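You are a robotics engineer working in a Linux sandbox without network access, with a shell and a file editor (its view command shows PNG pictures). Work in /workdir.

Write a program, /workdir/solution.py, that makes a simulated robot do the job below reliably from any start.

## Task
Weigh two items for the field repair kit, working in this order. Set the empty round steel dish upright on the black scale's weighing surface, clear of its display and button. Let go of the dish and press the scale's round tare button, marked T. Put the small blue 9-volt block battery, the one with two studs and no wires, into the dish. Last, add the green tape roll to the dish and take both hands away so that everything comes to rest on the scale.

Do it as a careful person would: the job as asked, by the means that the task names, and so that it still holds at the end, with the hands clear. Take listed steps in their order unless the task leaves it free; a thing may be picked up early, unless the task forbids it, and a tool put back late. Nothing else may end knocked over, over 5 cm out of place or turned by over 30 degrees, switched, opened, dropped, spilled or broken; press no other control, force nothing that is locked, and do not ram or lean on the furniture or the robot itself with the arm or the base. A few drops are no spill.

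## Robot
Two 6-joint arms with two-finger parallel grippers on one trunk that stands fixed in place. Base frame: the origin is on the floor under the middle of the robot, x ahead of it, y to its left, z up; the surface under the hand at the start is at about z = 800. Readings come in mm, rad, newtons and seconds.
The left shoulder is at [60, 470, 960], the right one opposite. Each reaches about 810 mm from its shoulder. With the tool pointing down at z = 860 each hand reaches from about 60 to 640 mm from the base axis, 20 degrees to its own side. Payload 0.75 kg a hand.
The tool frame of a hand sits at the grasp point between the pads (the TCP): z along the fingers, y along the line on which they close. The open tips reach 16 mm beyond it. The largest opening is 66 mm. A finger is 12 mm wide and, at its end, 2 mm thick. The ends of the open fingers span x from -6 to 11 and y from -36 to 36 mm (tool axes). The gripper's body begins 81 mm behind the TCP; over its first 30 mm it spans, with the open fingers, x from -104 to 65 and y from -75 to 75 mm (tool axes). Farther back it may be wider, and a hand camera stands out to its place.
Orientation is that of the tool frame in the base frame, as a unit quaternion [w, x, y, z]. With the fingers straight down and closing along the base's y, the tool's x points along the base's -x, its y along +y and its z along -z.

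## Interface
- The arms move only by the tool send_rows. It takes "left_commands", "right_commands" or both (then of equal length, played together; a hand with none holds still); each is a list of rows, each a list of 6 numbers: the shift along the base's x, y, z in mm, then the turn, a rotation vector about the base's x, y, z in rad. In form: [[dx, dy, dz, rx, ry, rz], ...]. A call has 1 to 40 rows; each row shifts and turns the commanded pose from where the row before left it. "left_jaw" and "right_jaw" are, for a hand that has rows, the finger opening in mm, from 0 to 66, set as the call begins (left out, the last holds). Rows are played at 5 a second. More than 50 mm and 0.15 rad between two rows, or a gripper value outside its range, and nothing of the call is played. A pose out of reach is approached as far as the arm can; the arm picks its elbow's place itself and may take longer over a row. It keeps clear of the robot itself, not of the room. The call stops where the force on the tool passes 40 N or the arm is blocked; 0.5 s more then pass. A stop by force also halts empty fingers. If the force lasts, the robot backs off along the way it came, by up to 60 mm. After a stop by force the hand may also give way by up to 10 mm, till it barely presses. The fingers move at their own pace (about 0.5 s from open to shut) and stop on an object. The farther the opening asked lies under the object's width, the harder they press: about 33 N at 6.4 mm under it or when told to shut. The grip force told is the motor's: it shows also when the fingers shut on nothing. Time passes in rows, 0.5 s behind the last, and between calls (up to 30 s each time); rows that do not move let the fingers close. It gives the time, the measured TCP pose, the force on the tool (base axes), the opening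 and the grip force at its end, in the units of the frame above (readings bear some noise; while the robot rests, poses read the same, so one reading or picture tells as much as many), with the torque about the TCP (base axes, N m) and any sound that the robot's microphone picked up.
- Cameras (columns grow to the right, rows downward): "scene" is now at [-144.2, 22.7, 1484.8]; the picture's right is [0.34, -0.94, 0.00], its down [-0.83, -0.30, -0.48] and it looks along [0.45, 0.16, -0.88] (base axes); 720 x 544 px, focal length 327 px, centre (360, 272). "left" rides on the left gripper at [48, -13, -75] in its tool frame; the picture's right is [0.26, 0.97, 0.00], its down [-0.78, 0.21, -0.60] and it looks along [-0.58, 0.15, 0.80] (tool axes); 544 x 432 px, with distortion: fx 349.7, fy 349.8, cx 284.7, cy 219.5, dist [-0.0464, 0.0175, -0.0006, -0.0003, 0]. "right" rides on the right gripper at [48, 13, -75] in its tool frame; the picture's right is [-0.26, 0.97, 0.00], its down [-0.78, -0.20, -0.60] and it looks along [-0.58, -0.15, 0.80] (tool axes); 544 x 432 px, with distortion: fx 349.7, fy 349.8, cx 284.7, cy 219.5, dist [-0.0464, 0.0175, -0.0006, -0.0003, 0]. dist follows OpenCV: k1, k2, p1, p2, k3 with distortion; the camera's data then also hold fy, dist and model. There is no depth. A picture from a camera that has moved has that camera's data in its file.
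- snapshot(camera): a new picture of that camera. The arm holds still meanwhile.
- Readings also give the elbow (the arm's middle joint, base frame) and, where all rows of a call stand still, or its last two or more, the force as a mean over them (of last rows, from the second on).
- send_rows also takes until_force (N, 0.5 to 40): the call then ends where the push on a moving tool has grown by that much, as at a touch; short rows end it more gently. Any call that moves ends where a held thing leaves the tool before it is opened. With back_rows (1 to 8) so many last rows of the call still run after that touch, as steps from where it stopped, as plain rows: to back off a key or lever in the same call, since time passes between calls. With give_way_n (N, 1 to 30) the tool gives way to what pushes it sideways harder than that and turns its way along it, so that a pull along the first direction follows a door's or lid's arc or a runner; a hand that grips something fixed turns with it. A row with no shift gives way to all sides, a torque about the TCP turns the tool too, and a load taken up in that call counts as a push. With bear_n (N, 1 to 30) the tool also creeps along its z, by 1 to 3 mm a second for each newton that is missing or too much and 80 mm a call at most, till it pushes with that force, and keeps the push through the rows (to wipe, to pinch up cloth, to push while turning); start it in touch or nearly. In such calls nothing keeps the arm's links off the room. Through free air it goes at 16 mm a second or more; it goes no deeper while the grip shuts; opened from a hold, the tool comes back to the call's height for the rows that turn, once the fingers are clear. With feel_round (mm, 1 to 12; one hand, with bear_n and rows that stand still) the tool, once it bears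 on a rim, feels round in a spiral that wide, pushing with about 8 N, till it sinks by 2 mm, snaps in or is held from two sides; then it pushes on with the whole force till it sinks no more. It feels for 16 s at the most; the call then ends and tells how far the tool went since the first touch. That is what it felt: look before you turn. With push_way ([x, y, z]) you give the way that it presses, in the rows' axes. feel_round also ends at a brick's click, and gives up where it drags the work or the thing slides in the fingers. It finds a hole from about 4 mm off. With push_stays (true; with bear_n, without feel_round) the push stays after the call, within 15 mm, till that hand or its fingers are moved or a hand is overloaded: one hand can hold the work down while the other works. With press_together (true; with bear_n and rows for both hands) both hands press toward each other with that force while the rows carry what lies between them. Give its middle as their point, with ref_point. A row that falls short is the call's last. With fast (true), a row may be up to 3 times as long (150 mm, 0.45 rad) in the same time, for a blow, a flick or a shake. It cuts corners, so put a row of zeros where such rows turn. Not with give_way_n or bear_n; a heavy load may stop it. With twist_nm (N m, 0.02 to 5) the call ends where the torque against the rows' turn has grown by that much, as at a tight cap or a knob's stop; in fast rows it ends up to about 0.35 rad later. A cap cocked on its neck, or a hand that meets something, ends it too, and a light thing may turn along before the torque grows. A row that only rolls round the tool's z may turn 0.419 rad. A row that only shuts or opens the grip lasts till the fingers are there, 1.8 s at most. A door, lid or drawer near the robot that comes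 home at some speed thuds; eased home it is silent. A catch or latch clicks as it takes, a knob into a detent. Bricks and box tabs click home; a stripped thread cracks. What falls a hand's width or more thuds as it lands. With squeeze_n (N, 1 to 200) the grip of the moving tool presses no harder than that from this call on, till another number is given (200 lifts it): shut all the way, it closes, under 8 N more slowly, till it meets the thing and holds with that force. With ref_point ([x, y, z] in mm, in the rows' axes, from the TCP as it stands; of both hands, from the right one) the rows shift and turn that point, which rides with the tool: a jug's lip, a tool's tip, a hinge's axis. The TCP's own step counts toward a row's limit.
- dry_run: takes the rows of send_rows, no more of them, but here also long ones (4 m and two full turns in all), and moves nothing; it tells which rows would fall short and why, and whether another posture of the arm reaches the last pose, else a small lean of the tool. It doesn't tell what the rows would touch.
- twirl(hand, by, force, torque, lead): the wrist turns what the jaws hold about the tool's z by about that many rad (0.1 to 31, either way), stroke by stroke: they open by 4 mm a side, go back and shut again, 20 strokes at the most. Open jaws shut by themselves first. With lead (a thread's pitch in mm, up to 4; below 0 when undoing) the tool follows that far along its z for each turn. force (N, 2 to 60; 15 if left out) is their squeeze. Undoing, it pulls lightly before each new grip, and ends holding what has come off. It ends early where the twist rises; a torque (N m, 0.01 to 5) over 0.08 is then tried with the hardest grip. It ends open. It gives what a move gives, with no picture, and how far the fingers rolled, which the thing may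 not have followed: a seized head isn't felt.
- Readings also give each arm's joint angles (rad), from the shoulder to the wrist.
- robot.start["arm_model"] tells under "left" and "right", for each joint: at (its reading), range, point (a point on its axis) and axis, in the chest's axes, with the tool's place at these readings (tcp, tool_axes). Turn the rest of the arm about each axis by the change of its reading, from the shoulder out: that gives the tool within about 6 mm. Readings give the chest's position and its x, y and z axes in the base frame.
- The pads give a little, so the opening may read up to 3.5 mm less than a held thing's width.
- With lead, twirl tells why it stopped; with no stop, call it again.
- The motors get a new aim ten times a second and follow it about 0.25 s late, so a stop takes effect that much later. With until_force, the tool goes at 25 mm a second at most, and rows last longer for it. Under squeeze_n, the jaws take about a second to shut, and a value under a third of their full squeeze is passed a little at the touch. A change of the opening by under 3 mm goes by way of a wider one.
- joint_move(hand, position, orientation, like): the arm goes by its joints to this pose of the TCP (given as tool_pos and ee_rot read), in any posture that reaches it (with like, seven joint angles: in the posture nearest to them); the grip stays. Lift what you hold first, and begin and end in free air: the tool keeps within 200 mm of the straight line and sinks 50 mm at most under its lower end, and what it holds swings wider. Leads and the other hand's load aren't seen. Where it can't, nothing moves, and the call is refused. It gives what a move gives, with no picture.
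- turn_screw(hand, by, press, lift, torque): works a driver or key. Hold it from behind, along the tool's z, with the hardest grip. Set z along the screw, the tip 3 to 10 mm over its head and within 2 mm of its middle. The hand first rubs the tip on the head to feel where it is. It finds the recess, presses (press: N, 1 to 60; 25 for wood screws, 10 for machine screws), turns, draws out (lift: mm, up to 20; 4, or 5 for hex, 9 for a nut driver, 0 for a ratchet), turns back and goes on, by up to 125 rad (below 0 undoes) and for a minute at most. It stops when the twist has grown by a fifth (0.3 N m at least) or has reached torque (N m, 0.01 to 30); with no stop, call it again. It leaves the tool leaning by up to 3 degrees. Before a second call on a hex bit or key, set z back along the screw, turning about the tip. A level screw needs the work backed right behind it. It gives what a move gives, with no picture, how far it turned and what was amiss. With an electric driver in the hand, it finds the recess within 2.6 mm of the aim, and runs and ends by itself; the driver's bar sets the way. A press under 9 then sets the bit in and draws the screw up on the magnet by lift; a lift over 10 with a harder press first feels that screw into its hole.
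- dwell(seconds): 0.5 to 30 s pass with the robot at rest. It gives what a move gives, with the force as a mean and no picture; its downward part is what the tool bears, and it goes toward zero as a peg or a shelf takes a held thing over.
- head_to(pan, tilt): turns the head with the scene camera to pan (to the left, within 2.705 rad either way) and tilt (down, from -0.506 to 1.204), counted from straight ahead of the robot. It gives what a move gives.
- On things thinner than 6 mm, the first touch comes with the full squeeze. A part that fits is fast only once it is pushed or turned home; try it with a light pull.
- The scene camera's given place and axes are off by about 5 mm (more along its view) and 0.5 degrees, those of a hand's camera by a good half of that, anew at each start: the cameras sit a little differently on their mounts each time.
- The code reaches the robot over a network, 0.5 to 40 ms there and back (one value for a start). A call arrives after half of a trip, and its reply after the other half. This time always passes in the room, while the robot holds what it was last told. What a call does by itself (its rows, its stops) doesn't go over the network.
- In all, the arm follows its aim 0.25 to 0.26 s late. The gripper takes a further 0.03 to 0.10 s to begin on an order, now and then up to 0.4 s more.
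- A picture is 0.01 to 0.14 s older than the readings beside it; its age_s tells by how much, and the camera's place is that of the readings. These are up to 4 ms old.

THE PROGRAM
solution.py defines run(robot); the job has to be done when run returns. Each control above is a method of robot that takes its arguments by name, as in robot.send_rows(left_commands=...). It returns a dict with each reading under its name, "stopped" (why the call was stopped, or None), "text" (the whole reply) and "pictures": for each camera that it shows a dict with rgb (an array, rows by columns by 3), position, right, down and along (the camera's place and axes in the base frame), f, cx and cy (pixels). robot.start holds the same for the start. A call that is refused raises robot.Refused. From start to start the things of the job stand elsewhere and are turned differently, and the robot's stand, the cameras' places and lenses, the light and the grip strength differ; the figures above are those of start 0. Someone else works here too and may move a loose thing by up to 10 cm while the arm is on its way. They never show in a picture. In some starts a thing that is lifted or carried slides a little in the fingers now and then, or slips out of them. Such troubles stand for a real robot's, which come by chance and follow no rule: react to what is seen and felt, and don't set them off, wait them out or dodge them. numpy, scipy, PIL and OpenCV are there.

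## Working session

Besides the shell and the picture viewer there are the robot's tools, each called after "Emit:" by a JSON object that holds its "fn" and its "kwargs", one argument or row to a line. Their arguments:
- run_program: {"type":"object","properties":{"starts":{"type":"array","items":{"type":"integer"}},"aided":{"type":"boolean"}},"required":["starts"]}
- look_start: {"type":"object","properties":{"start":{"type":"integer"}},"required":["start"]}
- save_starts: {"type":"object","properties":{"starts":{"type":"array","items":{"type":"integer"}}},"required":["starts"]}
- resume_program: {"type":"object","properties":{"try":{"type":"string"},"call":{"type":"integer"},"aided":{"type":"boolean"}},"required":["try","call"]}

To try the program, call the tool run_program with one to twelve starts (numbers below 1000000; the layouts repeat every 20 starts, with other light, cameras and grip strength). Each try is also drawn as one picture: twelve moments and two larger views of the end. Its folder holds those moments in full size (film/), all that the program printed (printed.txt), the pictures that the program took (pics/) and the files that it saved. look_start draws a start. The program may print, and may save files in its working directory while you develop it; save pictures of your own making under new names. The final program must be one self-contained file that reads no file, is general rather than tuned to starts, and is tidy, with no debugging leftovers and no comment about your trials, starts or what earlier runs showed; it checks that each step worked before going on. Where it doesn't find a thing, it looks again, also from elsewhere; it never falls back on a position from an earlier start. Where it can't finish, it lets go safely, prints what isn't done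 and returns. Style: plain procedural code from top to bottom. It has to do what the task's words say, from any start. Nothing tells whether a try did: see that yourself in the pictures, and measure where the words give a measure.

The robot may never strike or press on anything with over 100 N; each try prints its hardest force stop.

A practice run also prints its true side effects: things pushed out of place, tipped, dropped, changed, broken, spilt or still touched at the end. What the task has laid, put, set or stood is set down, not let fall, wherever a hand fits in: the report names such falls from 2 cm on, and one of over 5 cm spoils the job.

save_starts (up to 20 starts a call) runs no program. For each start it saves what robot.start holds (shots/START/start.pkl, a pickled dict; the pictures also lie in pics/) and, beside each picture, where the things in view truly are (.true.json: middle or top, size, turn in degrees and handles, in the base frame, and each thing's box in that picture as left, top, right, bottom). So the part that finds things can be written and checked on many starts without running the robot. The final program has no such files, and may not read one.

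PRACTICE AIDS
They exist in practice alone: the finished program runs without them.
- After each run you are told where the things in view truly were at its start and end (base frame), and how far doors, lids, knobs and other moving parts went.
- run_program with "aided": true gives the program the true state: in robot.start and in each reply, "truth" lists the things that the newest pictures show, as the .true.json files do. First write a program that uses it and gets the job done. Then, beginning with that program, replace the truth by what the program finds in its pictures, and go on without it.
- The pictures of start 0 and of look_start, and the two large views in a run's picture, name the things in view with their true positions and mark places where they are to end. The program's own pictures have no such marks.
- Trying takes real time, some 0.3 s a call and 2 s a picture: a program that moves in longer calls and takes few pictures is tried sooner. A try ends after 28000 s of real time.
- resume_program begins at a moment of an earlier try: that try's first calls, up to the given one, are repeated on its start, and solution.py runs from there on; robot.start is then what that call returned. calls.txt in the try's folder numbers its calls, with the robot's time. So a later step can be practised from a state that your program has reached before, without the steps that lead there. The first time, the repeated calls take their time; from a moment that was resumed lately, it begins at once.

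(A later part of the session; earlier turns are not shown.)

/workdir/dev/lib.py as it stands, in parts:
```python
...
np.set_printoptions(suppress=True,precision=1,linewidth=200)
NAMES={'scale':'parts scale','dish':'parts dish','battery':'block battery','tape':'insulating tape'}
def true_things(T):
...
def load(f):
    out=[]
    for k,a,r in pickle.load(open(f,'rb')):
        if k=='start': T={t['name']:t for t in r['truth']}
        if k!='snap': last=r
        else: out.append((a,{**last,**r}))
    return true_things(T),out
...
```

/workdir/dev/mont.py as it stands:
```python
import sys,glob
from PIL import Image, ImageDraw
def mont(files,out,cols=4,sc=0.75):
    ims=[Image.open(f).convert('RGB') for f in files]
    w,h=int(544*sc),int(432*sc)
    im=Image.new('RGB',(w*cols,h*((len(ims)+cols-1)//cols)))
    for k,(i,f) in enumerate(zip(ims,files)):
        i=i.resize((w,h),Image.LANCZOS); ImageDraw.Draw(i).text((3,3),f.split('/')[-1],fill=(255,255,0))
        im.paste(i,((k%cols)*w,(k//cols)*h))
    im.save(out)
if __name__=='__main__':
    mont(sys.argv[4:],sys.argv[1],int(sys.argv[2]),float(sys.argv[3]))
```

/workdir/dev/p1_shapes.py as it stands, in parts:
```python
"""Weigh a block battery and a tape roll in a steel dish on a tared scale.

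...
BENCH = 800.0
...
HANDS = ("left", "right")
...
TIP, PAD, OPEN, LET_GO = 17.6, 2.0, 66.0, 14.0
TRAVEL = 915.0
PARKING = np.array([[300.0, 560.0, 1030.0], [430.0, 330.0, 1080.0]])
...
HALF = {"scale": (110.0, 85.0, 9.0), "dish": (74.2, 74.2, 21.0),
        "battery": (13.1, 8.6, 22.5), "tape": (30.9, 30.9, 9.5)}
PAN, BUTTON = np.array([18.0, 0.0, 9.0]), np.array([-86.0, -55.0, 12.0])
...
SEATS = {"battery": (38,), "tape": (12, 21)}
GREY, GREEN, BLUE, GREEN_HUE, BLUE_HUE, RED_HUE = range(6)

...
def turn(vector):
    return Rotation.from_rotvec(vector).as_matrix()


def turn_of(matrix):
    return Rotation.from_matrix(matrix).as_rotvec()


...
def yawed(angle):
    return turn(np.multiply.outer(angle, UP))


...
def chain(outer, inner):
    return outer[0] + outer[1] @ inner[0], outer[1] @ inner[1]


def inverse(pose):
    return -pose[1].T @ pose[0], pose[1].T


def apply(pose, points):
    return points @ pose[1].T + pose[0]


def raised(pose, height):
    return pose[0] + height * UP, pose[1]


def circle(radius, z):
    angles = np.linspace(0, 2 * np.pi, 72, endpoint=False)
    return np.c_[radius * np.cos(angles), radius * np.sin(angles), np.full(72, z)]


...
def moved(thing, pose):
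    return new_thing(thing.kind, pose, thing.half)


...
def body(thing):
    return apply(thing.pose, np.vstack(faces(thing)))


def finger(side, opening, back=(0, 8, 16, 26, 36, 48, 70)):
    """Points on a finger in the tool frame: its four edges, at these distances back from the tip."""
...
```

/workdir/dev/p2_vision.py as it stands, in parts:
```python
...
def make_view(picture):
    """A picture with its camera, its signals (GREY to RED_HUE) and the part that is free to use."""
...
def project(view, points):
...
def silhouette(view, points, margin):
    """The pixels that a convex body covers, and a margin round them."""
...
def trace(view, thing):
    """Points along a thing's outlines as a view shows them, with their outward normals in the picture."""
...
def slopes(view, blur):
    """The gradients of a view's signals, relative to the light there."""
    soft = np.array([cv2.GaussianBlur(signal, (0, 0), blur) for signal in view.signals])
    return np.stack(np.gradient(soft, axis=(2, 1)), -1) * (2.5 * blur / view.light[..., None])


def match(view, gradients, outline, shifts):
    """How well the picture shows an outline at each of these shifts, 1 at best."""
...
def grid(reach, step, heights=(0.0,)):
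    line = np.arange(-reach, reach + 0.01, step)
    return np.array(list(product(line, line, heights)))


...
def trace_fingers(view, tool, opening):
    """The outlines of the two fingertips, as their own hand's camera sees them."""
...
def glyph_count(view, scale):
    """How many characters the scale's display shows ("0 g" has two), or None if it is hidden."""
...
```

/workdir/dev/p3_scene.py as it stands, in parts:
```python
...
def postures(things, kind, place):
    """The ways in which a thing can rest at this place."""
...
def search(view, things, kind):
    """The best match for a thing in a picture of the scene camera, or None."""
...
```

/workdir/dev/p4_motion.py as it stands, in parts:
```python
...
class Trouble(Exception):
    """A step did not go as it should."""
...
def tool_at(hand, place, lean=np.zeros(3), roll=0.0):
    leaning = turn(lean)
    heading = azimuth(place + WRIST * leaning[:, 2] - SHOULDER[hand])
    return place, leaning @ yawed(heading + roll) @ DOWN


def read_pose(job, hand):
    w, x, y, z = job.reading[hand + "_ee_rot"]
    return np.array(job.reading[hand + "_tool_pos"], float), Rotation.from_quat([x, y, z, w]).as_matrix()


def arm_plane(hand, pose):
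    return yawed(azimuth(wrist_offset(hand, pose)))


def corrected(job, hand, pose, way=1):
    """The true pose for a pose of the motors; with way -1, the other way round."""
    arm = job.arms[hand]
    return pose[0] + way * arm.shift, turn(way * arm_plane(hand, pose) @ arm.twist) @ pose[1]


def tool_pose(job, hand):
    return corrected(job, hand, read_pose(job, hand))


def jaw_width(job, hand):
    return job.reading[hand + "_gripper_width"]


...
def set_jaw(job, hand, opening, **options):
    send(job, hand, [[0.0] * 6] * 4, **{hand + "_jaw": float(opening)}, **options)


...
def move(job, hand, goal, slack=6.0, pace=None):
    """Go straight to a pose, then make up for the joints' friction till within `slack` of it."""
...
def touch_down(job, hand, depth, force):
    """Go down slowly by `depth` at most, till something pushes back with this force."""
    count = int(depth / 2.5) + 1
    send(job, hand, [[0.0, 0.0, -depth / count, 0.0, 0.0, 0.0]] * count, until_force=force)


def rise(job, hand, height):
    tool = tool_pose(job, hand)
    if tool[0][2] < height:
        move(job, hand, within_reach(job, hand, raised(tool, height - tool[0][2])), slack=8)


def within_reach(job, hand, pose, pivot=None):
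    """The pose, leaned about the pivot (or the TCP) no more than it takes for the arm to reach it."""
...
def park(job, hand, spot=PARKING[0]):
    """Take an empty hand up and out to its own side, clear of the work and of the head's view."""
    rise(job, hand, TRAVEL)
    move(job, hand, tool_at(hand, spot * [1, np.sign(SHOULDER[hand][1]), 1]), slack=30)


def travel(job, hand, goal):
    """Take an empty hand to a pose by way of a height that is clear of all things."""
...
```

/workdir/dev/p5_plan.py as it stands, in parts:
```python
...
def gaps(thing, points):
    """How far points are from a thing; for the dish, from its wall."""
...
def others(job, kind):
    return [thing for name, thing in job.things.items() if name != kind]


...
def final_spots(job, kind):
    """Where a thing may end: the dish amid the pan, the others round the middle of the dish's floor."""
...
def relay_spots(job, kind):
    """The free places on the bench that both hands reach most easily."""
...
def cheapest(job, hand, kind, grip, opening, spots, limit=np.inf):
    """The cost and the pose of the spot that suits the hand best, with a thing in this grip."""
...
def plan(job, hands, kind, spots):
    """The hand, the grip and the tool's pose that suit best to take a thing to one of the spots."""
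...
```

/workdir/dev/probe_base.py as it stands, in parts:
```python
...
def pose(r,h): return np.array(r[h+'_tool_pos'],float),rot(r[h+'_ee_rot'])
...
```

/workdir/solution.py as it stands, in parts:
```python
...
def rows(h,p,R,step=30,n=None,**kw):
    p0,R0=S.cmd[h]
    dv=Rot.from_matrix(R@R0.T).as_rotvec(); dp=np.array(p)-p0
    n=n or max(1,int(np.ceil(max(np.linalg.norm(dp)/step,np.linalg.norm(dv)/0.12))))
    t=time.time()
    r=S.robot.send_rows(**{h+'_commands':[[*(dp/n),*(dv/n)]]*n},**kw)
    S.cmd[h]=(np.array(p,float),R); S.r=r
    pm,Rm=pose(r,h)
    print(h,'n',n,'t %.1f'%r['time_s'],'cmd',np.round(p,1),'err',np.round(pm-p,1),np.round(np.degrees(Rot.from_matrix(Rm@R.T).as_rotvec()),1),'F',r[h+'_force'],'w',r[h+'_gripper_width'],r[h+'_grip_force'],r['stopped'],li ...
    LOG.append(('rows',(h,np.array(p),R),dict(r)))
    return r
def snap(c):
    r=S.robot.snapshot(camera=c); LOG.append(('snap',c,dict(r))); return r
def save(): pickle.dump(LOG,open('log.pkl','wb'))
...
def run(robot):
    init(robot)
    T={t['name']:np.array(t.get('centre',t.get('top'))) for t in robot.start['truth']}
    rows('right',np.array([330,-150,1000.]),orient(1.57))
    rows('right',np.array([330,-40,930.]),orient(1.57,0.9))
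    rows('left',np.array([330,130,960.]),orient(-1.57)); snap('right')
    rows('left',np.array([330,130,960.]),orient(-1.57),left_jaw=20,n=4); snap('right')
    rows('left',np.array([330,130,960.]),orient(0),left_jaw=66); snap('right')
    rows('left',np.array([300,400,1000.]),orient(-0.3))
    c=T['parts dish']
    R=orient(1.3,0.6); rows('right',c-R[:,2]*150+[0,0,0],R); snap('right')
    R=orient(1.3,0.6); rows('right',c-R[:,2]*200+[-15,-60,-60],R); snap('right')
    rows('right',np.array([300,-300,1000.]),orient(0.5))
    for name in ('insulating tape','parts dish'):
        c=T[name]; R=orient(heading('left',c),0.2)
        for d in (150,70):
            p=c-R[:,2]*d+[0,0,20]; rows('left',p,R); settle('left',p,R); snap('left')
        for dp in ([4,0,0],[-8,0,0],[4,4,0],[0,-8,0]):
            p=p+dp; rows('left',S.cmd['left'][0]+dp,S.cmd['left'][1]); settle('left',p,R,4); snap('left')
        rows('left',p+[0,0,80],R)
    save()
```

```bash
cd /workdir; python3 - <<'E'
exec(open('/workdir/dev/lib.py').read())
np.set_printoptions(precision=2)
for run in ('002','003'):
  T,L=load(f'runs/{run}_start0/log.pkl')
  for h,r in L:
    if h=='scene': continue
    job=SimpleNamespace(reading=r); v=make_view(r['pictures'][h]); m=chain(inverse(read_pose(job,h)),v.pose); w=r[h+'_gripper_width']
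    v.pose=m; I=(np.zeros(3),np.eye(3))
    sh=grid(8,1,np.arange(-8,8.1,2)); sc=match(v,slopes(v,2.5),trace_fingers(v,I,w),sh)
    f=fit(v,lambda p:trace_fingers(v,p,w),I,(4,4,4,1e-5,1e-5,1e-5),sh[sc.argmax()],(6,4,3,2))
    print(h,w,m[0],np.degrees(turn_of(m[1])),m[0]-f.pose[0],'%.2f'%f.quality)
E
```

```text
right 66.3 [ 49.71  12.29 -74.09] [-25.66 -33.52 100.76] [ 46.23   8.83 -69.06] 0.68
left 65.9 [ 48.76 -12.7  -74.71] [-31.12 -24.09  72.52] [ 47.43 -12.75 -75.47] 0.96
left 65.9 [ 48.73 -12.62 -74.41] [-31.2  -24.04  72.4 ] [ 47.4  -12.99 -75.46] 0.94
left 65.9 [ 48.55 -12.75 -74.3 ] [-31.24 -24.06  72.43] [ 47.46 -13.   -75.39] 0.98
left 65.9 [ 48.75 -12.69 -74.61] [-31.22 -24.    72.43] [ 47.41 -13.05 -75.36] 0.99
left 65.9 [ 48.16 -12.73 -74.75] [-31.06 -23.97  72.3 ] [ 47.26 -12.97 -75.44] 0.97
left 65.9 [ 48.31 -12.8  -74.56] [-31.17 -24.    72.43] [ 47.37 -12.98 -75.39] 0.91
left 65.9 [ 48.19 -12.72 -74.61] [-31.17 -24.02  72.33] [ 47.41 -13.03 -75.35] 1.00
left 65.9 [ 48.46 -12.65 -74.44] [-31.29 -23.95  72.43] [ 47.38 -13.19 -75.48] 0.89
left 65.9 [ 48.44 -12.6  -74.75] [-31.18 -24.03  72.43] [ 47.36 -13.   -75.68] 0.76
left 65.9 [ 48.44 -12.68 -74.94] [-31.13 -23.96  72.39] [ 47.31 -12.99 -75.42] 1.00
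left 65.9 [ 48.23 -12.5  -74.26] [-31.14 -23.91  72.36] [ 47.26 -13.08 -75.4 ] 0.97
left 65.9 [ 48.16 -13.03 -74.56] [-31.13 -23.93  72.44] [ 47.28 -13.01 -75.55] 0.95
left 65.9 [ 48.21 -13.04 -74.64] [-31.23 -24.1   72.37] [ 44.84 -10.25 -69.51] 0.66
left 65.9 [ 48.14 -13.   -74.07] [-31.19 -24.05  72.43] [ 47.39 -12.91 -75.36] 0.91
left 65.9 [ 48.43 -12.58 -74.17] [-31.2  -24.02  72.4 ] [ 47.43 -13.06 -75.53] 0.95
left 65.9 [ 48.66 -13.07 -74.63] [-31.29 -24.06  72.37] [ 47.43 -13.06 -75.29] 0.83
left 65.9 [ 48.33 -12.75 -74.61] [-31.12 -24.01  72.47] [ 47.35 -12.88 -75.43] 1.00
left 65.9 [ 48.14 -13.01 -74.39] [-31.19 -24.    72.42] [ 47.4  -13.04 -75.51] 0.96
right 66.3 [ 49.22  12.73 -74.55] [-25.57 -33.36 100.79] [ 48.83  11.56 -75.78] 0.85
right 66.3 [ 49.37  12.64 -74.17] [-25.59 -33.41 100.8 ] [ 48.89  11.6  -75.77] 0.93
right 66.3 [ 49.59  13.07 -74.29] [-25.59 -33.44 100.81] [ 46.1    8.8  -69.23] 0.68
right 66.3 [ 49.34  12.75 -74.98] [-25.66 -33.39 100.77] [ 48.95  11.51 -75.76] 0.91
right 66.3 [ 48.77  13.82 -74.49] [-25.6  -33.32 100.81] [ 48.85  11.5  -75.86] 0.90
right 66.3 [ 48.5   12.01 -74.52] [-25.62 -33.38 100.81] [ 46.09   8.72 -69.19] 0.70
right 66.3 [ 49.6   12.99 -74.43] [-25.64 -33.41 100.8 ] [ 48.96  11.58 -75.8 ] 0.87
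right 66.3 [ 49.41  12.71 -74.13] [-25.63 -33.36 100.88] [ 46.09   8.76 -69.42] 0.68
right 66.3 [ 49.49  12.93 -74.  ] [-25.74 -33.42 100.86] [ 49.06  11.54 -75.83] 0.78
right 66.3 [ 49.69  12.65 -74.74] [-25.7  -33.43 100.81] [ 46.19   8.71 -69.21] 0.66
right 66.3 [ 48.89  13.58 -74.33] [-25.55 -33.32 100.76] [ 50.78  12.25 -72.19] 0.34
right 66.3 [ 49.12  11.91 -74.38] [-25.67 -33.47 100.71] [ 46.22   8.7  -68.98] 0.70
right 0.1 [ 49.48  12.1  -74.41] [-25.65 -33.39 100.74] [ 49.54  11.89 -75.04] 0.44
right 66.3 [ 49.01  13.75 -75.23] [-25.6  -33.31 100.73] [ 46.07   8.6  -69.05] 0.69
right 66.3 [ 48.94  13.58 -75.21] [-25.74 -33.26 100.77] [ 48.99  11.29 -75.75] 0.77
right 66.3 [ 48.96  13.65 -75.19] [-25.7  -33.36 100.76] [ 49.04  11.45 -75.67] 0.75
right 66.3 [ 48.82  12.93 -75.07] [-25.54 -33.31 100.72] [ 48.81  11.48 -75.82] 0.97
right 66.3 [ 49.52  13.43 -74.83] [-25.62 -33.48 100.8 ] [ 48.95  11.69 -75.65] 0.99
left 65.8 [ 48.62 -12.94 -74.28] [-31.21 -24.05  72.43] [ 47.42 -12.97 -75.26] 0.96
left 65.8 [ 48.53 -12.82 -74.79] [-31.16 -24.03  72.44] [ 47.33 -12.91 -75.28] 0.99
left 65.8 [ 48.25 -12.75 -74.69] [-31.06 -24.04  72.41] [ 47.27 -12.8  -75.38] 0.99
left 65.8 [ 48.27 -12.77 -74.59] [-31.11 -24.    72.42] [ 47.25 -12.89 -75.34] 0.96
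left 65.8 [ 48.36 -12.9  -74.75] [-31.13 -23.91  72.42] [ 47.17 -13.01 -75.39] 0.97
left 65.8 [ 48.4  -13.04 -74.32] [-31.13 -23.97  72.39] [ 47.23 -12.99 -75.32] 0.96
left 65.8 [ 48.56 -12.62 -74.62] [-31.23 -23.96  72.44] [ 47.22 -12.99 -75.21] 0.76
left 65.8 [ 48.7  -12.9  -74.57] [-31.14 -24.1   72.5 ] [ 47.39 -12.78 -75.32] 0.95
left 65.8 [ 48.12 -12.67 -74.81] [-31.14 -23.93  72.42] [ 47.24 -13.05 -75.42] 0.91
left 65.8 [ 48.36 -12.74 -74.52] [-31.25 -24.06  72.5 ] [ 47.43 -12.94 -75.24] 0.96
left 65.8 [ 48.62 -13.04 -74.84] [-31.24 -24.    72.49] [ 47.36 -13.   -75.24] 0.94
left 65.8 [ 48.61 -12.81 -74.57] [-31.17 -24.03  72.43] [ 47.34 -12.92 -75.21] 0.95
```

```bash
cd /workdir; cat > dev/p6_look.py <<'E'
# ---------------------------------------------------------------- measuring from the hands

def find_mount(arm, view, opening):
    """Tell from the open fingertips where a camera sits; `view` is given in its tool's frame."""
    origin, shifts = (np.zeros(3), np.eye(3)), grid(8, 1, range(-8, 9, 2))
    start = shifts[match(view, slopes(view, 2.5), trace_fingers(view, origin, opening), shifts).argmax()]
    tips = fit(view, lambda pose: trace_fingers(view, pose, opening), origin,
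               (4, 4, 4, 1e-5, 1e-5, 1e-5), start, (6, 4, 3, 2))
    if tips.quality > max(arm.mount_quality, 0.75):
        arm.mount, arm.mount_quality = (view.pose[0] - tips.pose[0], view.pose[1]), tips.quality


def hidden(view, bodies, margin=8):
    """The view without the parts that these convex bodies cover."""
    free = view.free.copy()
    for points in bodies:
        free[silhouette(view, points, margin) > 0] = 0
    return SimpleNamespace(**{**vars(view), "free": free})


def hand_view(job, hand):
    """A new picture from a hand's camera, without the fingers."""
    arm, opening, tool = job.arms[hand], jaw_width(job, hand), tool_pose(job, hand)
    view = make_view(job.robot.snapshot(camera=hand)["pictures"][hand])
    view.pose = chain(inverse(read_pose(job, hand)), view.pose)
    arm.mount = arm.mount or view.pose
    if arm.mount_quality < 0.9 and opening > OPEN - 3:
        find_mount(arm, view, opening)
    view.pose = chain(tool, arm.mount)
    return hidden(view, [apply(tool, finger(side, opening).reshape(-1, 3)) for side in (-1, 1)])


def clear_view(job, view, kind):
    """The view without the things that stand in front of this one."""
    top = job.things[kind].pose[0][2] + job.things[kind].half[2]
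    return hidden(view, [body(thing) for thing in others(job, kind) if thing.pose[0][2] + thing.half[2] > top + 3])


def require(seen, kind):
    if seen.shown < 0.15 or seen.quality < LEAST_QUALITY[kind]:
        raise Trouble(f"the {kind} is not where it was")


def look(job, hand, kind, reach):
    """Measure a resting thing. Its height and level, which are known, correct the arm's readings.

    The scale, and the dish on it, are landmarks: their place corrects the readings as well."""
    arm, thing = job.arms[hand], job.things[kind]
    view = hand_view(job, hand)
    guesses = postures(job.things, kind, thing.pose[0]) if kind in SEATS and reach > 15 else [thing]
    doubt = 1.0 if arm.checked else 4.0
    spread = (20, 20, 3 * doubt, 0.012 * doubt, 0.012 * doubt, 0.1 if kind in ("scale", "battery") else 1e-5)
    shifts = grid(reach, 2.5 if reach > 15 else 1.25, doubt * np.array([-2.5, 0, 2.5]))
    seen = sight(clear_view(job, view, kind), guesses, shifts, spread)
    require(seen, kind)
    rest, tool = seen.guess.pose, tool_pose(job, hand)
    twist = turn_of(rest[1] @ seen.pose[1].T) if kind == "scale" else np.cross(seen.pose[1][:, 2], rest[1][:, 2])
    place = tool[0] + turn(twist) @ (seen.pose[0] - tool[0])
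    shift = rest[0] - place
    if kind != "scale" and not (kind == "dish" and on_pan(job, thing, 25)):
        shift[:2] = 0
    arm.shift, arm.twist, arm.checked = arm.shift + shift, arm.twist + arm_plane(hand, tool).T @ twist, True
    job.things[kind] = moved(seen, (place + shift, turn(twist) @ seen.pose[1]))
    view.pose = chain(tool_pose(job, hand), arm.mount)
    if arm.held:
        job.things[arm.held] = moved(job.things[arm.held], chain(tool_pose(job, hand), inverse(arm.grip)))
    return view


def on_pan(job, dish, tolerance):
    return np.linalg.norm((dish.pose[0] - apply(job.things["scale"].pose, PAN))[:2]) < tolerance


def measure(job, view, kind, reach):
    """Measure a further thing in a view that has been corrected."""
    thing = job.things[kind]
    spread = (20, 20, 1.5, 0.005, 0.005, 0.1 if kind == "battery" else 1e-5)
    seen = sight(clear_view(job, view, kind), postures(job.things, kind, thing.pose[0]), grid(reach, 2), spread)
    require(seen, kind)
    place = np.r_[seen.pose[0][:2], seen.guess.pose[0][2]]
    job.things[kind] = moved(seen, (place, yawed(turn_of(seen.pose[1] @ seen.guess.pose[1].T)[2]) @ seen.guess.pose[1]))


def look_in_hand(job, hand):
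    """See that a thing is still held, and how it sits in the fingers."""
    arm, tool = job.arms[hand], tool_pose(job, hand)
    thing = moved(job.things[arm.held], chain(tool, inverse(arm.grip)))
    seen = sight(hand_view(job, hand), [thing], grid(5, 1.25, (-4, 0, 4)), (4, 4, 4, 0.05, 0.05, 0.05),
                 windows=(10, 8, 6, 4, 3, 2))
    job.things[arm.held] = thing
    if seen.shown > 0.15 and seen.quality > 0.5:
        arm.grip = chain(inverse(seen.pose), tool)
        job.things[arm.held] = moved(thing, seen.pose)


def lookout(job, hand, kind, axes=None):
    """A tool pose from which a thing shows whole and clear of the fingers."""
    middle = job.things[kind].pose[0]
    axes = tool_at(hand, middle)[1] if axes is None else axes
    return within_reach(job, hand, (middle - axes @ LOOKOUT[kind], axes), middle)


def inspect(job, hand, kinds):
    """Look at the scale from above with an empty hand, and measure these things on it."""
    travel(job, hand, lookout(job, hand, "scale"))
    set_jaw(job, hand, OPEN)
    view = look(job, hand, "scale", 40)
    for kind in kinds:
        measure(job, view, kind, 20)
    return view


def survey(job, kinds):
    """Park the hands and find things with the scene camera, from other angles if need be."""
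    missing = list(kinds)
    for spot, (pan, tilt) in product(PARKING, HEAD_AIMS):
        for hand in HANDS:
            park(job, hand, spot)
        job.reading = job.robot.head_to(pan=pan, tilt=tilt)
        job.scene = make_view(job.robot.snapshot(camera="scene")["pictures"]["scene"])
        for kind in list(missing):
            seen = search(job.scene, job.things, kind)
            if seen:
                job.things[kind] = moved(seen, seen.pose)
                missing.remove(kind)
        if not missing:
            return
    raise Trouble(f"the {missing[0]} is nowhere to be seen")


E
cat > dev/p7_job.py <<'E'
# ---------------------------------------------------------------- the steps

def pick(job, hand, kind, spots):
    """Take hold of a thing in a way that suits one of the spots, and lift it."""
    arm = job.arms[hand]
    if not arm.checked:
        inspect(job, hand, [])
    travel(job, hand, lookout(job, hand, kind, plan(job, [hand], kind, spots).tool[1]))
    set_jaw(job, hand, OPEN)
    look(job, hand, kind, 30)
    way = plan(job, [hand], kind, spots)
    if way.cost == np.inf:
        raise Trouble(f"there is no way to grasp the {kind}")
    thing = job.things[kind]
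    hover = thing.pose[0][2] + thing.half[2] + TIP + 14 - way.tool[0][2]
    move(job, hand, within_reach(job, hand, raised(way.tool, hover + 35)), slack=10)
    set_jaw(job, hand, way.grip.opening)
    move(job, hand, raised(way.tool, hover), slack=4)
    look(job, hand, kind, 10)
    grasp = chain((job.things[kind].pose[0], job.things[kind].pose[1] @ thing.pose[1].T),
                  (way.tool[0] - thing.pose[0], way.tool[1]))
    move(job, hand, raised(grasp, hover - 5), slack=2.5, pace=10)
    move(job, hand, raised(grasp, 6), slack=4, pace=10)
    move(job, hand, grasp, slack=2, pace=10)
    set_jaw(job, hand, 0)
    if abs(jaw_width(job, hand) - way.grip.width + PAD) > 4:
        raise Trouble(f"the fingers missed the {kind}")
    arm.held, arm.width = kind, way.grip.width
    arm.grip = chain(inverse(job.things[kind].pose), tool_pose(job, hand))
    move(job, hand, raised(grasp, 25), pace=8)
    look_in_hand(job, hand)


def carry(job, hand, goal):
    """Bring a held thing to above a pose of the tool, no higher than the things on the way ask for."""
    arm, start = job.arms[hand], tool_pose(job, hand)
    thing = job.things[arm.held]
    under = start[0][2] - body(moved(thing, chain(start, inverse(arm.grip))))[:, 2].min()
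    path = np.linspace(start[0], goal[0], 30)
    reach = {"dish": 165, "battery": 45, "tape": 65}[arm.held]
    tops = [other.pose[0][2] + other.half[2] for other in others(job, arm.held)
            if gaps(other, np.c_[path[:, :2], np.full(30, other.pose[0][2])]).min() < reach or
            np.linalg.norm((path - other.pose[0])[:, :2], axis=1).min() < other.half[0]]
    height = max(tops + [BENCH]) + under + 22
    rise(job, hand, height)
    move(job, hand, raised(goal, height - goal[0][2]), slack=5)


def put(job, hand, find_spots):
    """Set a held thing down on the best of the spots, and let go of it."""
    arm = job.arms[hand]
    kind = arm.held

    def aim():
        spots = find_spots(job, kind)
        cost, pose = cheapest(job, hand, kind, arm.grip, arm.width + LET_GO, spots)
        if cost == np.inf:
            raise Trouble(f"there is no room for the {kind}")
        return pose

    pose = aim()
    goal, start = chain(pose, arm.grip), tool_pose(job, hand)
    distance = np.linalg.norm((goal[0] - start[0])[:2])
    if distance > 230:
        carry(job, hand, (goal[0] + (start[0] - goal[0]) * 170 / distance, goal[1]))
    carry(job, hand, goal)
    look_in_hand(job, hand)
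    if find_spots is final_spots and kind != "dish":
        look(job, hand, "dish", 20)
    goal = chain(pose, arm.grip)
    move(job, hand, raised(goal, tool_pose(job, hand)[0][2] - goal[0][2]), slack=2.5)
    move(job, hand, raised(goal, 10), slack=2.5, pace=8)
    touch_down(job, hand, tool_pose(job, hand)[0][2] - goal[0][2] + 6, 5)
    look_in_hand(job, hand)
    set_jaw(job, hand, arm.width + LET_GO)
    arm.held = None
    rise(job, hand, TRAVEL)


def bring(job, kind):
    """Take a thing to its place, by way of the bench if the hand that reaches it cannot go so far."""
    way = plan(job, HANDS, kind, final_spots(job, kind))
    if way.cost > 6.6 and kind != "dish":
        first = plan(job, HANDS, kind, relay_spots(job, kind))
        pick(job, first.hand, kind, relay_spots(job, kind))
        put(job, first.hand, relay_spots)
        way = plan(job, HANDS, kind, final_spots(job, kind))
    pick(job, way.hand, kind, final_spots(job, kind))
    put(job, way.hand, final_spots)
    return way.hand


def tare(job):
    hand = "right"
    view = inspect(job, hand, ["dish"])
    print("glyphs", glyph_count(view, job.things["scale"]))
    button = apply(job.things["scale"].pose, BUTTON)
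    axes = tool_at(hand, button)[1]
    touch = button - axes @ [2.7, 0, TIP], axes
    move(job, hand, raised(touch, 70), slack=8)
    move(job, hand, raised(touch, 45), slack=4)
    look(job, hand, "scale", 10)
    set_jaw(job, hand, 0)
    move(job, hand, raised(touch, 10), slack=2, pace=8)
    hand_view(job, hand)
    touch_down(job, hand, 25, 8)
    hand_view(job, hand)
    move(job, hand, raised(touch, 60))
    view = inspect(job, hand, ["dish"])
    print("glyphs", glyph_count(view, job.things["scale"]))


def run(robot):
    arms = {hand: SimpleNamespace(shift=np.zeros(3), twist=np.zeros(3), checked=False, mount=None,
                                  mount_quality=0.0, held=None, grip=None, width=0.0) for hand in HANDS}
    job = SimpleNamespace(robot=robot, reading=robot.start, arms=arms, things={}, scene=None)
    survey(job, HALF)
    hand = bring(job, "dish")
    tare(job)
    survey(job, ["battery", "tape"])
    hand = bring(job, "battery")
    inspect(job, hand, ["dish", "battery"])
    hand = bring(job, "tape")
    inspect(job, hand, ["dish", "battery", "tape"])
    park(job, hand)
E
python3 - <<'E'
p='/workdir/dev/p1_shapes.py'
s=open(p).read()
s=s.replace('''GREY, GREEN''','''LOOKOUT = {"scale": (-95, 0, 230), "dish": (-50, 0, 170), "battery": (-35, 0, 130), "tape": (-35, 0, 130)}
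LEAST_QUALITY = {"scale": 0.4, "dish": 0.4, "battery": 0.4, "tape": 0.4}
HEAD_AIMS = ((0.2, 0.95), (0.65, 0.9), (-0.3, 0.9))
GREY, GREEN''',1)
open(p,'w').write(s)
E
cat > dev/debug.py <<'E'


# ================= development hooks
import pickle, traceback, time as _time
np.set_printoptions(suppress=True, precision=1, linewidth=200)
_D = SimpleNamespace(n=0, log=[], rgb=None, truth=None, calls=0, job=None, last=None)
_NAMES = {'scale': 'parts scale', 'dish': 'parts dish', 'battery': 'block battery', 'tape': 'insulating tape'}
class _Robot:
    def __init__(s, r): s.r = r; s.start = r.start; s.Refused = r.Refused
    def __getattr__(s, name):
        f = getattr(s.r, name)
        def g(**kw):
            out = f(**kw); _D.calls += 1
            if 'truth' in out: _D.truth = {t['name']: t for t in out['truth']}
            if name == 'snapshot': _D.rgb = out['pictures'][kw['camera']]['rgb']; _D.cam = kw['camera']; _D.piccall = _D.calls
            elif name == 'send_rows':
                h = 'left' if 'left_commands' in kw else 'right'; rows = np.array(kw[h + '_commands'])
                ex = {k: v for k, v in kw.items() if 'commands' not in k}
                prev = _D.last or s.start
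                print(f"  #{_D.calls} t{out['time_s']:.1f} {h[0]} n{len(rows)} d{rows[:, :3].sum(0)} got{np.subtract(out[h + '_tool_pos'], prev[h + '_tool_pos'])} p{out[h + '_tool_pos']} F{out[h + '_force']} w{out[h + '_gripper_width']} g{out[h + '_grip_force']} {ex or ''} {out['stopped'] or ''}", [l for l in out['text'].split('\n') if 'sound' in l.lower() or 'heard' in l.lower()] or '')
            if name != 'snapshot': _D.last = out
            _D.log.append((_D.calls, name, kw, {k: v for k, v in out.items() if k != 'pictures'}))
            return out
        return g
_sight = sight
def sight(view, guesses, shifts, spread, *a, **k):
    seen = _sight(view, guesses, shifts, spread, *a, **k)
    if view.free.shape[1] < 700:
        _D.n += 1; tr = ''
        t = (_D.truth or {}).get(_NAMES[seen.kind])
        if t: tr = f" true {t['centre']} tilt {t['tilt']} err{seen.pose[0] - t['centre']}"
        print(f"SEE {_D.n} #{_D.piccall} {_D.cam} {seen.kind} p{seen.pose[0]} d{seen.pose[0] - seen.guess.pose[0]} r{np.degrees(turn_of(seen.pose[1] @ seen.guess.pose[1].T))} half{seen.half} s{seen.score:.2f} q{seen.quality:.2f} v{seen.shown:.2f}{tr}")
        im = _D.rgb.copy(); im[..., 2] = np.where(view.free > 0, im[..., 2], im[..., 2] // 2 + 50)
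        for th, col in ((seen.guess, (255, 255, 0)), (seen, (255, 0, 0))):
            for u in project(view, trace(view, th).points):
                if abs(u).max() < 2000: cv2.circle(im, tuple(np.round(u).astype(int).tolist()), 1, col, -1)
        cv2.imwrite(f'see{_D.n:03d}_{seen.kind}.jpg', im[..., ::-1])
        _D.log.append((_D.piccall, 'sight', dict(cam=_D.cam, pose=view.pose, free=np.packbits(view.free), guesses=[vars(g) for g in guesses], shifts=shifts, spread=spread, a=a, k=k, n=_D.n), dict(pose=seen.pose, half=seen.half, truth=t)))
    return seen
def _announce(name):
    f = globals()[name]
    def g(job, *a, **k):
        _D.job = job
        print(f'{name.upper()}', *[x if isinstance(x, (str, list, int, float)) else '.' for x in a])
        out = f(job, *a, **k)
        if name == 'look':
            arm = job.arms[a[0]]; print('   arm shift', arm.shift, 'twist', np.degrees(arm.twist), 'mount', arm.mount[0], '%.2f' % arm.mount_quality)
        if name == 'survey': print('   ', {k: (t.pose[0].round(), t.half) for k, t in job.things.items()})
        return out
    globals()[name] = g
for _n in ('survey', 'pick', 'put', 'carry', 'tare', 'inspect', 'look', 'look_in_hand', 'bring', 'park', 'recover'):
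    if _n in globals(): _announce(_n)
_run = run
def run(robot):
    t0 = _time.process_time()
    if 'truth' in robot.start: _D.truth = {t['name']: t for t in robot.start['truth']}
    try: _run(_Robot(robot))
    except Exception: print(traceback.format_exc())
    pickle.dump(_D.log, open('log.pkl', 'wb'))
    print('\n' * 40 + f'END calls {_D.calls} cpu {_time.process_time() - t0:.0f}')
E
cat > dev/build.sh <<'E'
#!/bin/sh
cd /workdir
cat dev/p[0-9]_*.py > solution.py
[ "$1" = debug ] && cat dev/debug.py >> solution.py
python3 -m pyflakes solution.py 2>/dev/null; python3 -c "import solution" && wc -l solution.py
E
chmod +x dev/build.sh; for f in dev/p[1-6]_*.py; do python3 - "$f" <<'E'
import sys
s=open(sys.argv[1]).read().rstrip('\n')+'\n\n\n'; open(sys.argv[1],'w').write(s)
E
done; dev/build.sh debug
```

```text
1011 solution.py
```

Emit:
{"fn": "run_program", "kwargs": {
  "starts": [1],
  "aided": true
}}

```text
start 1: the program ran to its end; ended at 30 s after 14 calls; force stops 0; side effects: none; picture: runs/004_start1/film.png
truly, at the start (base frame, mm): parts dish middle [311.0, 55.0, 821.0], turned -143.0 degrees; parts scale pan top [398.0, -150.0, 818.0], turned -90.0 degrees; parts scale tare button middle [294.0, -205.0, 819.0], slid to -0.0 (shut 0.0, open 2.0); block battery middle [348.0, 205.0, 824.0], turned -93.0 degrees; insulating tape middle [377.0, 345.0, 809.0], turned 44.0 degrees; parts scale middle [380.0, -150.0, 809.0], turned -90.0 degrees; clear balance plug middle [666.0, 76.0, 848.0], turned -151.0 degrees; black sleeved pack cable middle [654.0, 37.0, 834.0]; red balance lead middle [671.0, 50.0, 845.0]; LED strip offcut middle [644.0, 38.0, 804.0]; purple battery pack middle [669.0, 4.0, 843.0], turned -88.0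 degrees; black pack lead middle [674.0, -3.0, 851.0]; red pack lead middle [675.0, -3.0, 852.0]; red slip ring lead middle [695.0, 44.0, 838.0]; axle carrier middle [676.0, 7.0, 823.0], turned -89.0 degrees; M3 screw middle [565.0, 486.0, 803.0], turned -160.0 degrees
truly, at the end (base frame, mm): parts dish middle [367.0, 45.0, 821.0], turned -145.0 degrees; parts scale pan top [398.0, -150.0, 818.0], turned -90.0 degrees; parts scale tare button middle [294.0, -205.0, 819.0], slid to -0.0 (shut 0.0, open 2.0); block battery middle [348.0, 205.0, 824.0], turned -93.0 degrees; insulating tape middle [377.0, 345.0, 809.0], turned 44.0 degrees; parts scale middle [380.0, -150.0, 809.0], turned -90.0 degrees; LED strip offcut middle [644.0, 38.0, 804.0]; purple battery pack middle [669.0, 4.0, 843.0], turned -88.0 degrees; axle carrier middle [676.0, 7.0, 823.0], turned -89.0 degrees; red balance lead middle [671.0, 50.0, 845.0]; clear balance plug middle [666.0, 76.0, 848.0], turned -151.0 degrees; red slip ring lead middle [695.0, 44.0, 838.0]; M3 screw middle [565.0, 486.0, 803.0], turned -160.0 degrees; slip ring socket middle [709.0, 45.0, 833.0], turned 105.0 degrees; flux brush middle [580.0, 600.0, 805.0], turned -10.0 degrees; red power socket middle [720.0, 32.0, 828.0], turned 66.0 degrees
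truly, parts that move: parts scale tare button slides from 0 (shut) to 2 (open) mm: -0 at the start, -0 to -0 on the way, -0 at the end
] got[ 26.6 329.6  -2.4] p[322.8, -230.3, 1034.3] F[-9.5, -8.9, -8.6] w65.8 g0.0   
  #6 t20.5 r n4 d[0. 0. 0.] got[ 0.1  1.3 -0.3] p[322.9, -229.0, 1034.0] F[-8.4, -10.3, -6.3] w65.8 g0.0 {'right_jaw': 66.0}  
LOOK right scale 40
SEE 1 #7 right scale p[ 386.1 -157.7  804.3] d[-5.2  2.6 -4.2] r[-2.4 -1.  -3.1] half[110.  85.   9.] s0.59 q1.00 v0.84 true [380.0, -150.0, 809.0] tilt 0 err[ 6.1 -7.7 -4.7]
   arm shift [ 13.4 -15.3   2. ] twist [ 2.4 -0.9  3.1] mount [ 47.2  13.8 -74.6] 0.00
PARK left
  #8 t24.1 r n12 d[-56.  265.3 -46.2] got[-53.8 265.7 -47.7] p[269.1, 36.7, 986.3] F[-10.9, -25.9, -9.3] w65.8 g0.0   
  #9 t25.5 r n4 d[0. 0. 0.] got[0.2 0.7 0.6] p[269.3, 37.4, 986.9] F[-10.1, -25.1, -7.9] w65.8 g0.0 {'right_jaw': 66.0}  
LOOK right dish 30
SEE 2 #10 right dish p[320.1  42.6 821. ] d[-5.4 -7.8  0. ] r[ 0.2  1.3 -0. ] half[74.2 74.2 21. ] s0.88 q1.00 v0.82 true [311.0, 55.0, 821.0] tilt 0 err[  9.1 -12.4   0. ]
   arm shift [ 13.4 -15.3   1.2] twist [ 1.2 -1.2  3.1] mount [ 47.1  10.4 -72.8] 0.98
  #11 t27.5 r n5 d[ 74.3 -42.5 -79.5] got[ 72.3 -41.9 -75.1] p[341.6, -4.5, 911.8] F[3.3, 4.8, 5.9] w65.8 g0.1   
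  #12 t29.0 r n4 d[0. 0. 0.] got[ 0.5 -0.3 -1.5] p[342.1, -4.8, 910.3] F[-2.3, -1.9, 3.8] w40.1 g0.1 {'right_jaw': 40.0}  
  #13 t30.0 r n2 d[  1.5  -0.3 -37.9] got[  1.3   0.2 -37.1] p[343.4, -4.6, 873.2] F[3.0, 3.7, 6.9] w40.1 g0.1   
LOOK right dish 10
SEE 3 #14 right dish p[337.   34.2 819.9] d[13.2 -7.8 -1.1] r[-0.1  0.1  0. ] half[74.2 74.2 21. ] s0.33 q0.29 v0.34 true [365.0, 45.0, 821.0] tilt 0 err[-28.  -10.8  -1.1]
Traceback (most recent call last):
  File "solution.py", line 1008, in run
    try: _run(_Robot(robot))
         ~~~~^^^^^^^^^^^^^^^
  File "solution.py", line 944, in run
    hand = bring(job, "dish")
  File "solution.py", line 996, in g
    out = f(job, *a, **k)
  File "solution.py", line 914, in bring
    pick(job, way.hand, kind, final_spots(job, kind))
    ~~~~^^^^^^^^^^^^^^^^^^^^^^^^^^^^^^^^^^^^^^^^^^^^^
  File "solution.py", line 996, in g
    out = f(job, *a, **k)
  File "solution.py", line 845, in pick
    look(job, hand, kind, 10)
    ~~~~^^^^^^^^^^^^^^^^^^^^^
  File "solution.py", line 996, in g
    out = f(job, *a, **k)
  File "solution.py", line 751, in look
    require(seen, kind)
    ~~~~~~~^^^^^^^^^^^^
  File "solution.py", line 737, in require
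    raise Trouble(f"the {kind} is not where it was")
<run_path>.Trouble: the dish is not where it was









































END calls 14 cpu 11
```

```bash
cd /workdir; python3 - <<'E'
p='/workdir/dev/p7_job.py'
s=open(p).read()
s=s[:s.index('def run(robot):')]+'''def weigh(job):
    survey(job, [kind for kind in HALF if kind not in job.done])
    if "dish" not in job.done:
        bring(job, "dish")
        job.done |= {"dish", "scale"}
    if "tare" not in job.done:
        tare(job)
        job.done.add("tare")
    for kind in SEATS:
        if kind not in job.done:
            hand = bring(job, kind)
            job.done.add(kind)
            inspect(job, hand, [name for name in ("dish", "battery", "tape") if name in job.done])
    park(job, hand)


def recover(job):
    for hand in HANDS:
        job.arms[hand].held = None
        set_jaw(job, hand, max(jaw_width(job, hand), 30))


def run(robot):
    arms = {hand: SimpleNamespace(shift=np.zeros(3), twist=np.zeros(3), checked=False, mount=None,
                                  mount_quality=0.0, held=None, grip=None, width=0.0) for hand in HANDS}
    job = SimpleNamespace(robot=robot, reading=robot.start, arms=arms, things={}, scene=None, done=set())
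    for attempt in range(4):
        try:
            weigh(job)
            return
        except Trouble as trouble:
            print("Trouble:", trouble)
            recover(job)
'''
s=s.replace("max(jaw_width(job, hand), 30)","np.clip(jaw_width(job, hand), 30, OPEN)")
open(p,'w').write(s)
p='/workdir/dev/debug.py'
s=open(p).read()
s=s.replace("class _Robot:","""import builtins as _b
_F = open('debug.txt', 'w') if __name__ != 'solution' else None
def _p(*a): _b.print(*a, file=_F, flush=True)
def print(*a): _b.print(*a); _p('PRINT', *a)
class _Robot:""")
s=s.replace("print(f\"  #","_p(f\"  #").replace("print(f\"SEE","_p(f\"SEE").replace("print(f'{name.upper()}'","_p(f'{name.upper()}'").replace("print('   ","_p('   ").replace("'\\n' * 40 + ","")
open(p,'w').write(s)
E
dev/build.sh debug
```

```text
1035 solution.py
```

Emit:
{"fn": "run_program", "kwargs": {
  "starts": [1],
  "aided": true
}}

```text
start 1: the program ran to its end; ended at 139 s after 82 calls; force stops 0; side effects: none; picture: runs/005_start1/film.png
truly, at the start (base frame, mm): parts dish middle [311.0, 55.0, 821.0], turned -143.0 degrees; parts scale pan top [398.0, -150.0, 818.0], turned -90.0 degrees; parts scale tare button middle [294.0, -205.0, 819.0], slid to -0.0 (shut 0.0, open 2.0); block battery middle [348.0, 205.0, 824.0], turned -93.0 degrees; insulating tape middle [377.0, 345.0, 809.0], turned 44.0 degrees; parts scale middle [380.0, -150.0, 809.0], turned -90.0 degrees; clear balance plug middle [666.0, 76.0, 848.0], turned -151.0 degrees; black sleeved pack cable middle [654.0, 37.0, 834.0]; red balance lead middle [671.0, 50.0, 845.0]; LED strip offcut middle [644.0, 38.0, 804.0]; purple battery pack middle [669.0, 4.0, 843.0], turned -88.0 degrees; black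 pack lead middle [674.0, -3.0, 851.0]; red pack lead middle [675.0, -3.0, 852.0]; red slip ring lead middle [695.0, 44.0, 838.0]; axle carrier middle [676.0, 7.0, 823.0], turned -89.0 degrees; M3 screw middle [565.0, 486.0, 803.0], turned -160.0 degrees
truly, at the end (base frame, mm): parts dish middle [315.0, 49.0, 821.0], turned -145.0 degrees; parts scale pan top [398.0, -150.0, 818.0], turned -90.0 degrees; parts scale tare button middle [294.0, -205.0, 819.0], slid to -0.0 (shut 0.0, open 2.0); block battery middle [348.0, 205.0, 824.0], turned -93.0 degrees; insulating tape middle [377.0, 345.0, 809.0], turned 44.0 degrees; parts scale middle [380.0, -150.0, 809.0], turned -90.0 degrees; LED strip offcut middle [644.0, 38.0, 804.0]; axle carrier middle [676.0, 7.0, 823.0], turned -89.0 degrees; purple battery pack middle [669.0, 4.0, 843.0], turned -88.0 degrees; red balance lead middle [671.0, 50.0, 845.0]; clear balance plug middle [666.0, 76.0, 848.0], turned -151.0 degrees; red slip ring lead middle [695.0, 44.0, 838.0]; M3 screw middle [565.0, 486.0, 803.0], turned -160.0 degrees; slip ring socket middle [709.0, 45.0, 833.0], turned 105.0 degrees; red power socket middle [720.0, 32.0, 828.0], turned 66.0 degrees; flux brush middle [580.0, 600.0, 805.0], turned -10.0 degrees
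truly, parts that move: parts scale tare button slides from 0 (shut) to 2 (open) mm: -0 at the start, -0 to -0 on the way, -0 at the end
Trouble: the fingers missed the dish
Trouble: the fingers missed the dish
Trouble: the fingers missed the dish
Trouble: the fingers missed the dish
END calls 82 cpu 37
```

```bash
cd /workdir; head -42 runs/005_start1/debug.txt | cut -c1-200; python3 dev/mont.py /tmp/a.png 3 0.9 runs/005_start1/see00[1-6]*.jpg
```

```text
SURVEY ['scale', 'dish', 'battery', 'tape']
PARK left .
  #1 t2.8 l n11 d[-72.4 368.5   2. ] got[-74.1 366.2   4. ] p[298.3, 557.7, 1032.0] F[-4.3, -1.4, -7.2] w65.8 g0.1   
PARK right .
  #2 t6.1 r n14 d[  20.1 -483.8  -27.6] got[  16.5 -482.1  -21.5] p[296.4, -558.3, 1036.1] F[-9.9, 3.9, -5.1] w65.8 g0.1   
    {'scale': (array([ 391., -160.,  809.]), array([110.,  85.,   9.])), 'dish': (array([326.,  50., 821.]), array([74.2, 74.2, 21. ])), 'battery': (array([363., 205., 822.]), array([13.1,  8.6, 22.5]
BRING dish
PICK right dish .
INSPECT right []
PARK left
  #5 t19.0 r n10 d[ 25.8 334.8   2. ] got[ 26.9 330.1  -2.4] p[322.9, -229.8, 1034.1] F[-9.5, -8.9, -8.6] w65.8 g0.0   
  #6 t20.3 r n4 d[0. 0. 0.] got[0.3 1.2 0.5] p[323.2, -228.6, 1034.6] F[-8.4, -10.0, -6.6] w65.8 g0.0 {'right_jaw': 66.0}  
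LOOK right scale 40
SEE 1 #7 right scale p[ 386.  -157.7  804.4] d[-5.2  2.5 -4.1] r[-2.5 -1.  -3.2] half[110.  85.   9.] s0.58 q1.00 v0.85 true [380.0, -150.0, 809.0] tilt 0 err[ 6.  -7.7 -4.6]
   arm shift [ 13.4 -15.8   1.7] twist [ 2.5 -1.   3.2] mount [ 47.2  13.8 -74.5] 0.00
PARK left
  #8 t24.0 r n12 d[-55.6 264.9 -46.6] got[-53.3 266.1 -47.9] p[269.9, 37.5, 986.7] F[-11.3, -27.3, -9.6] w65.8 g0.0   
  #9 t25.3 r n4 d[0. 0. 0.] got[0.3 0.6 0.1] p[270.2, 38.1, 986.8] F[-9.7, -25.6, -8.6] w65.8 g0.0 {'right_jaw': 66.0}  
LOOK right dish 30
SEE 2 #10 right dish p[319.9  42.5 820.9] d[-6.2 -7.8 -0.1] r[ 0.2  1.2 -0. ] half[74.2 74.2 21. ] s0.87 q0.99 v0.81 true [311.0, 55.0, 821.0] tilt 0 err[  8.9 -12.5  -0.1]
   arm shift [ 13.4 -15.8   1.1] twist [ 1.3 -1.3  3.2] mount [ 47.1  10.4 -72.9] 0.91
  #11 t27.2 r n5 d[ 73.6 -42.6 -79.3] got[ 71.7 -42.4 -75.5] p[341.9, -4.3, 911.3] F[1.8, 4.0, 6.7] w65.8 g0.0   
  #12 t28.8 r n4 d[0. 0. 0.] got[ 0.  -0.4 -1.9] p[341.9, -4.7, 909.4] F[1.5, 0.6, 4.7] w40.1 g0.1 {'right_jaw': 40.0}  
  #13 t29.7 r n2 d[  1.9   0.2 -36.9] got[  2.6   0.9 -35.3] p[344.5, -3.8, 874.1] F[2.3, 4.1, 5.3] w40.1 g0.0   
LOOK right dish 10
SEE 3 #14 right dish p[323.4  40.  820.7] d[-0.1 -1.8 -0.3] r[ 0.1  0.  -0. ] half[74.2 74.2 21. ] s0.62 q0.98 v0.29 true [311.0, 55.0, 821.0] tilt 0 err[ 12.4 -15.   -0.3]
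   arm shift [ 13.4 -15.8   1.5] twist [ 1.2 -1.3  3.2] mount [ 47.1  10.4 -72.9] 0.91
  #15 t30.7 r n1 d[-0.8 -2.6 -7. ] got[-1.1 -3.5 -9.4] p[343.4, -7.3, 864.7] F[3.9, 7.0, 5.9] w40.1 g0.0   
  #16 t31.4 r n1 d[0.3 0.9 2.4] got[-0.3  0.2 -1. ] p[343.1, -7.1, 863.7] F[-2.3, -3.3, 2.0] w40.1 g0.0   
  #17 t32.2 r n1 d[0.6 0.7 3.4] got[-0.2 -0.4  1.8] p[342.9, -7.5, 865.5] F[-5.0, -5.0, 1.0] w40.1 g0.0   
  #18 t33.4 r n3 d[  0.8   1.1 -25.5] got[  3.    3.1 -17.1] p[345.9, -4.4, 848.4] F[2.9, 3.5, 5.4] w40.1 g0.0   
  #19 t34.1 r n1 d[-2.2 -2.  -8.4] got[-1.1 -2.  -8.6] p[344.8, -6.4, 839.8] F[0.4, 0.4, 5.2] w40.1 g0.1   
  #20 t34.8 r n1 d[-1.1  0.  -5.8] got[-1.8 -0.2 -6.2] p[343.0, -6.6, 833.6] F[3.5, 4.5, 6.2] w40.1 g0.1   
  #21 t36.4 r n4 d[0. 0. 0.] got[-0.5  0.4 -0.5] p[342.5, -6.2, 833.1] F[-5.7, -9.8, 3.1] w6.2 g24.4 {'right_jaw': 0.0}  
PRINT Trouble: the fingers missed the dish
RECOVER
  #22 t37.7 l n4 d[0. 0. 0.] got[0.  0.  0.1] p[298.2, 559.4, 1034.3] F[0.9, 0.6, -0.4] w65.8 g0.1 {'left_jaw': 65.8}  
  #23 t39.2 r n4 d[0. 0. 0.] got[ 0.1 -0.2 -0.8] p[342.6, -6.4, 832.4] F[-2.0, -3.2, 3.1] w30.6 g0.1 {'right_jaw': 30.0}  
SURVEY ['scale', 'dish', 'battery', 'tape']
PARK left .
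PARK right .
  #24 t40.3 r n3 d[ 0.   0.  81.1] got[-3.2 -2.5 53.5] p[339.4, -8.9, 885.9] F[-0.3, -1.2, -7.6] w30.6 g0.1   
```

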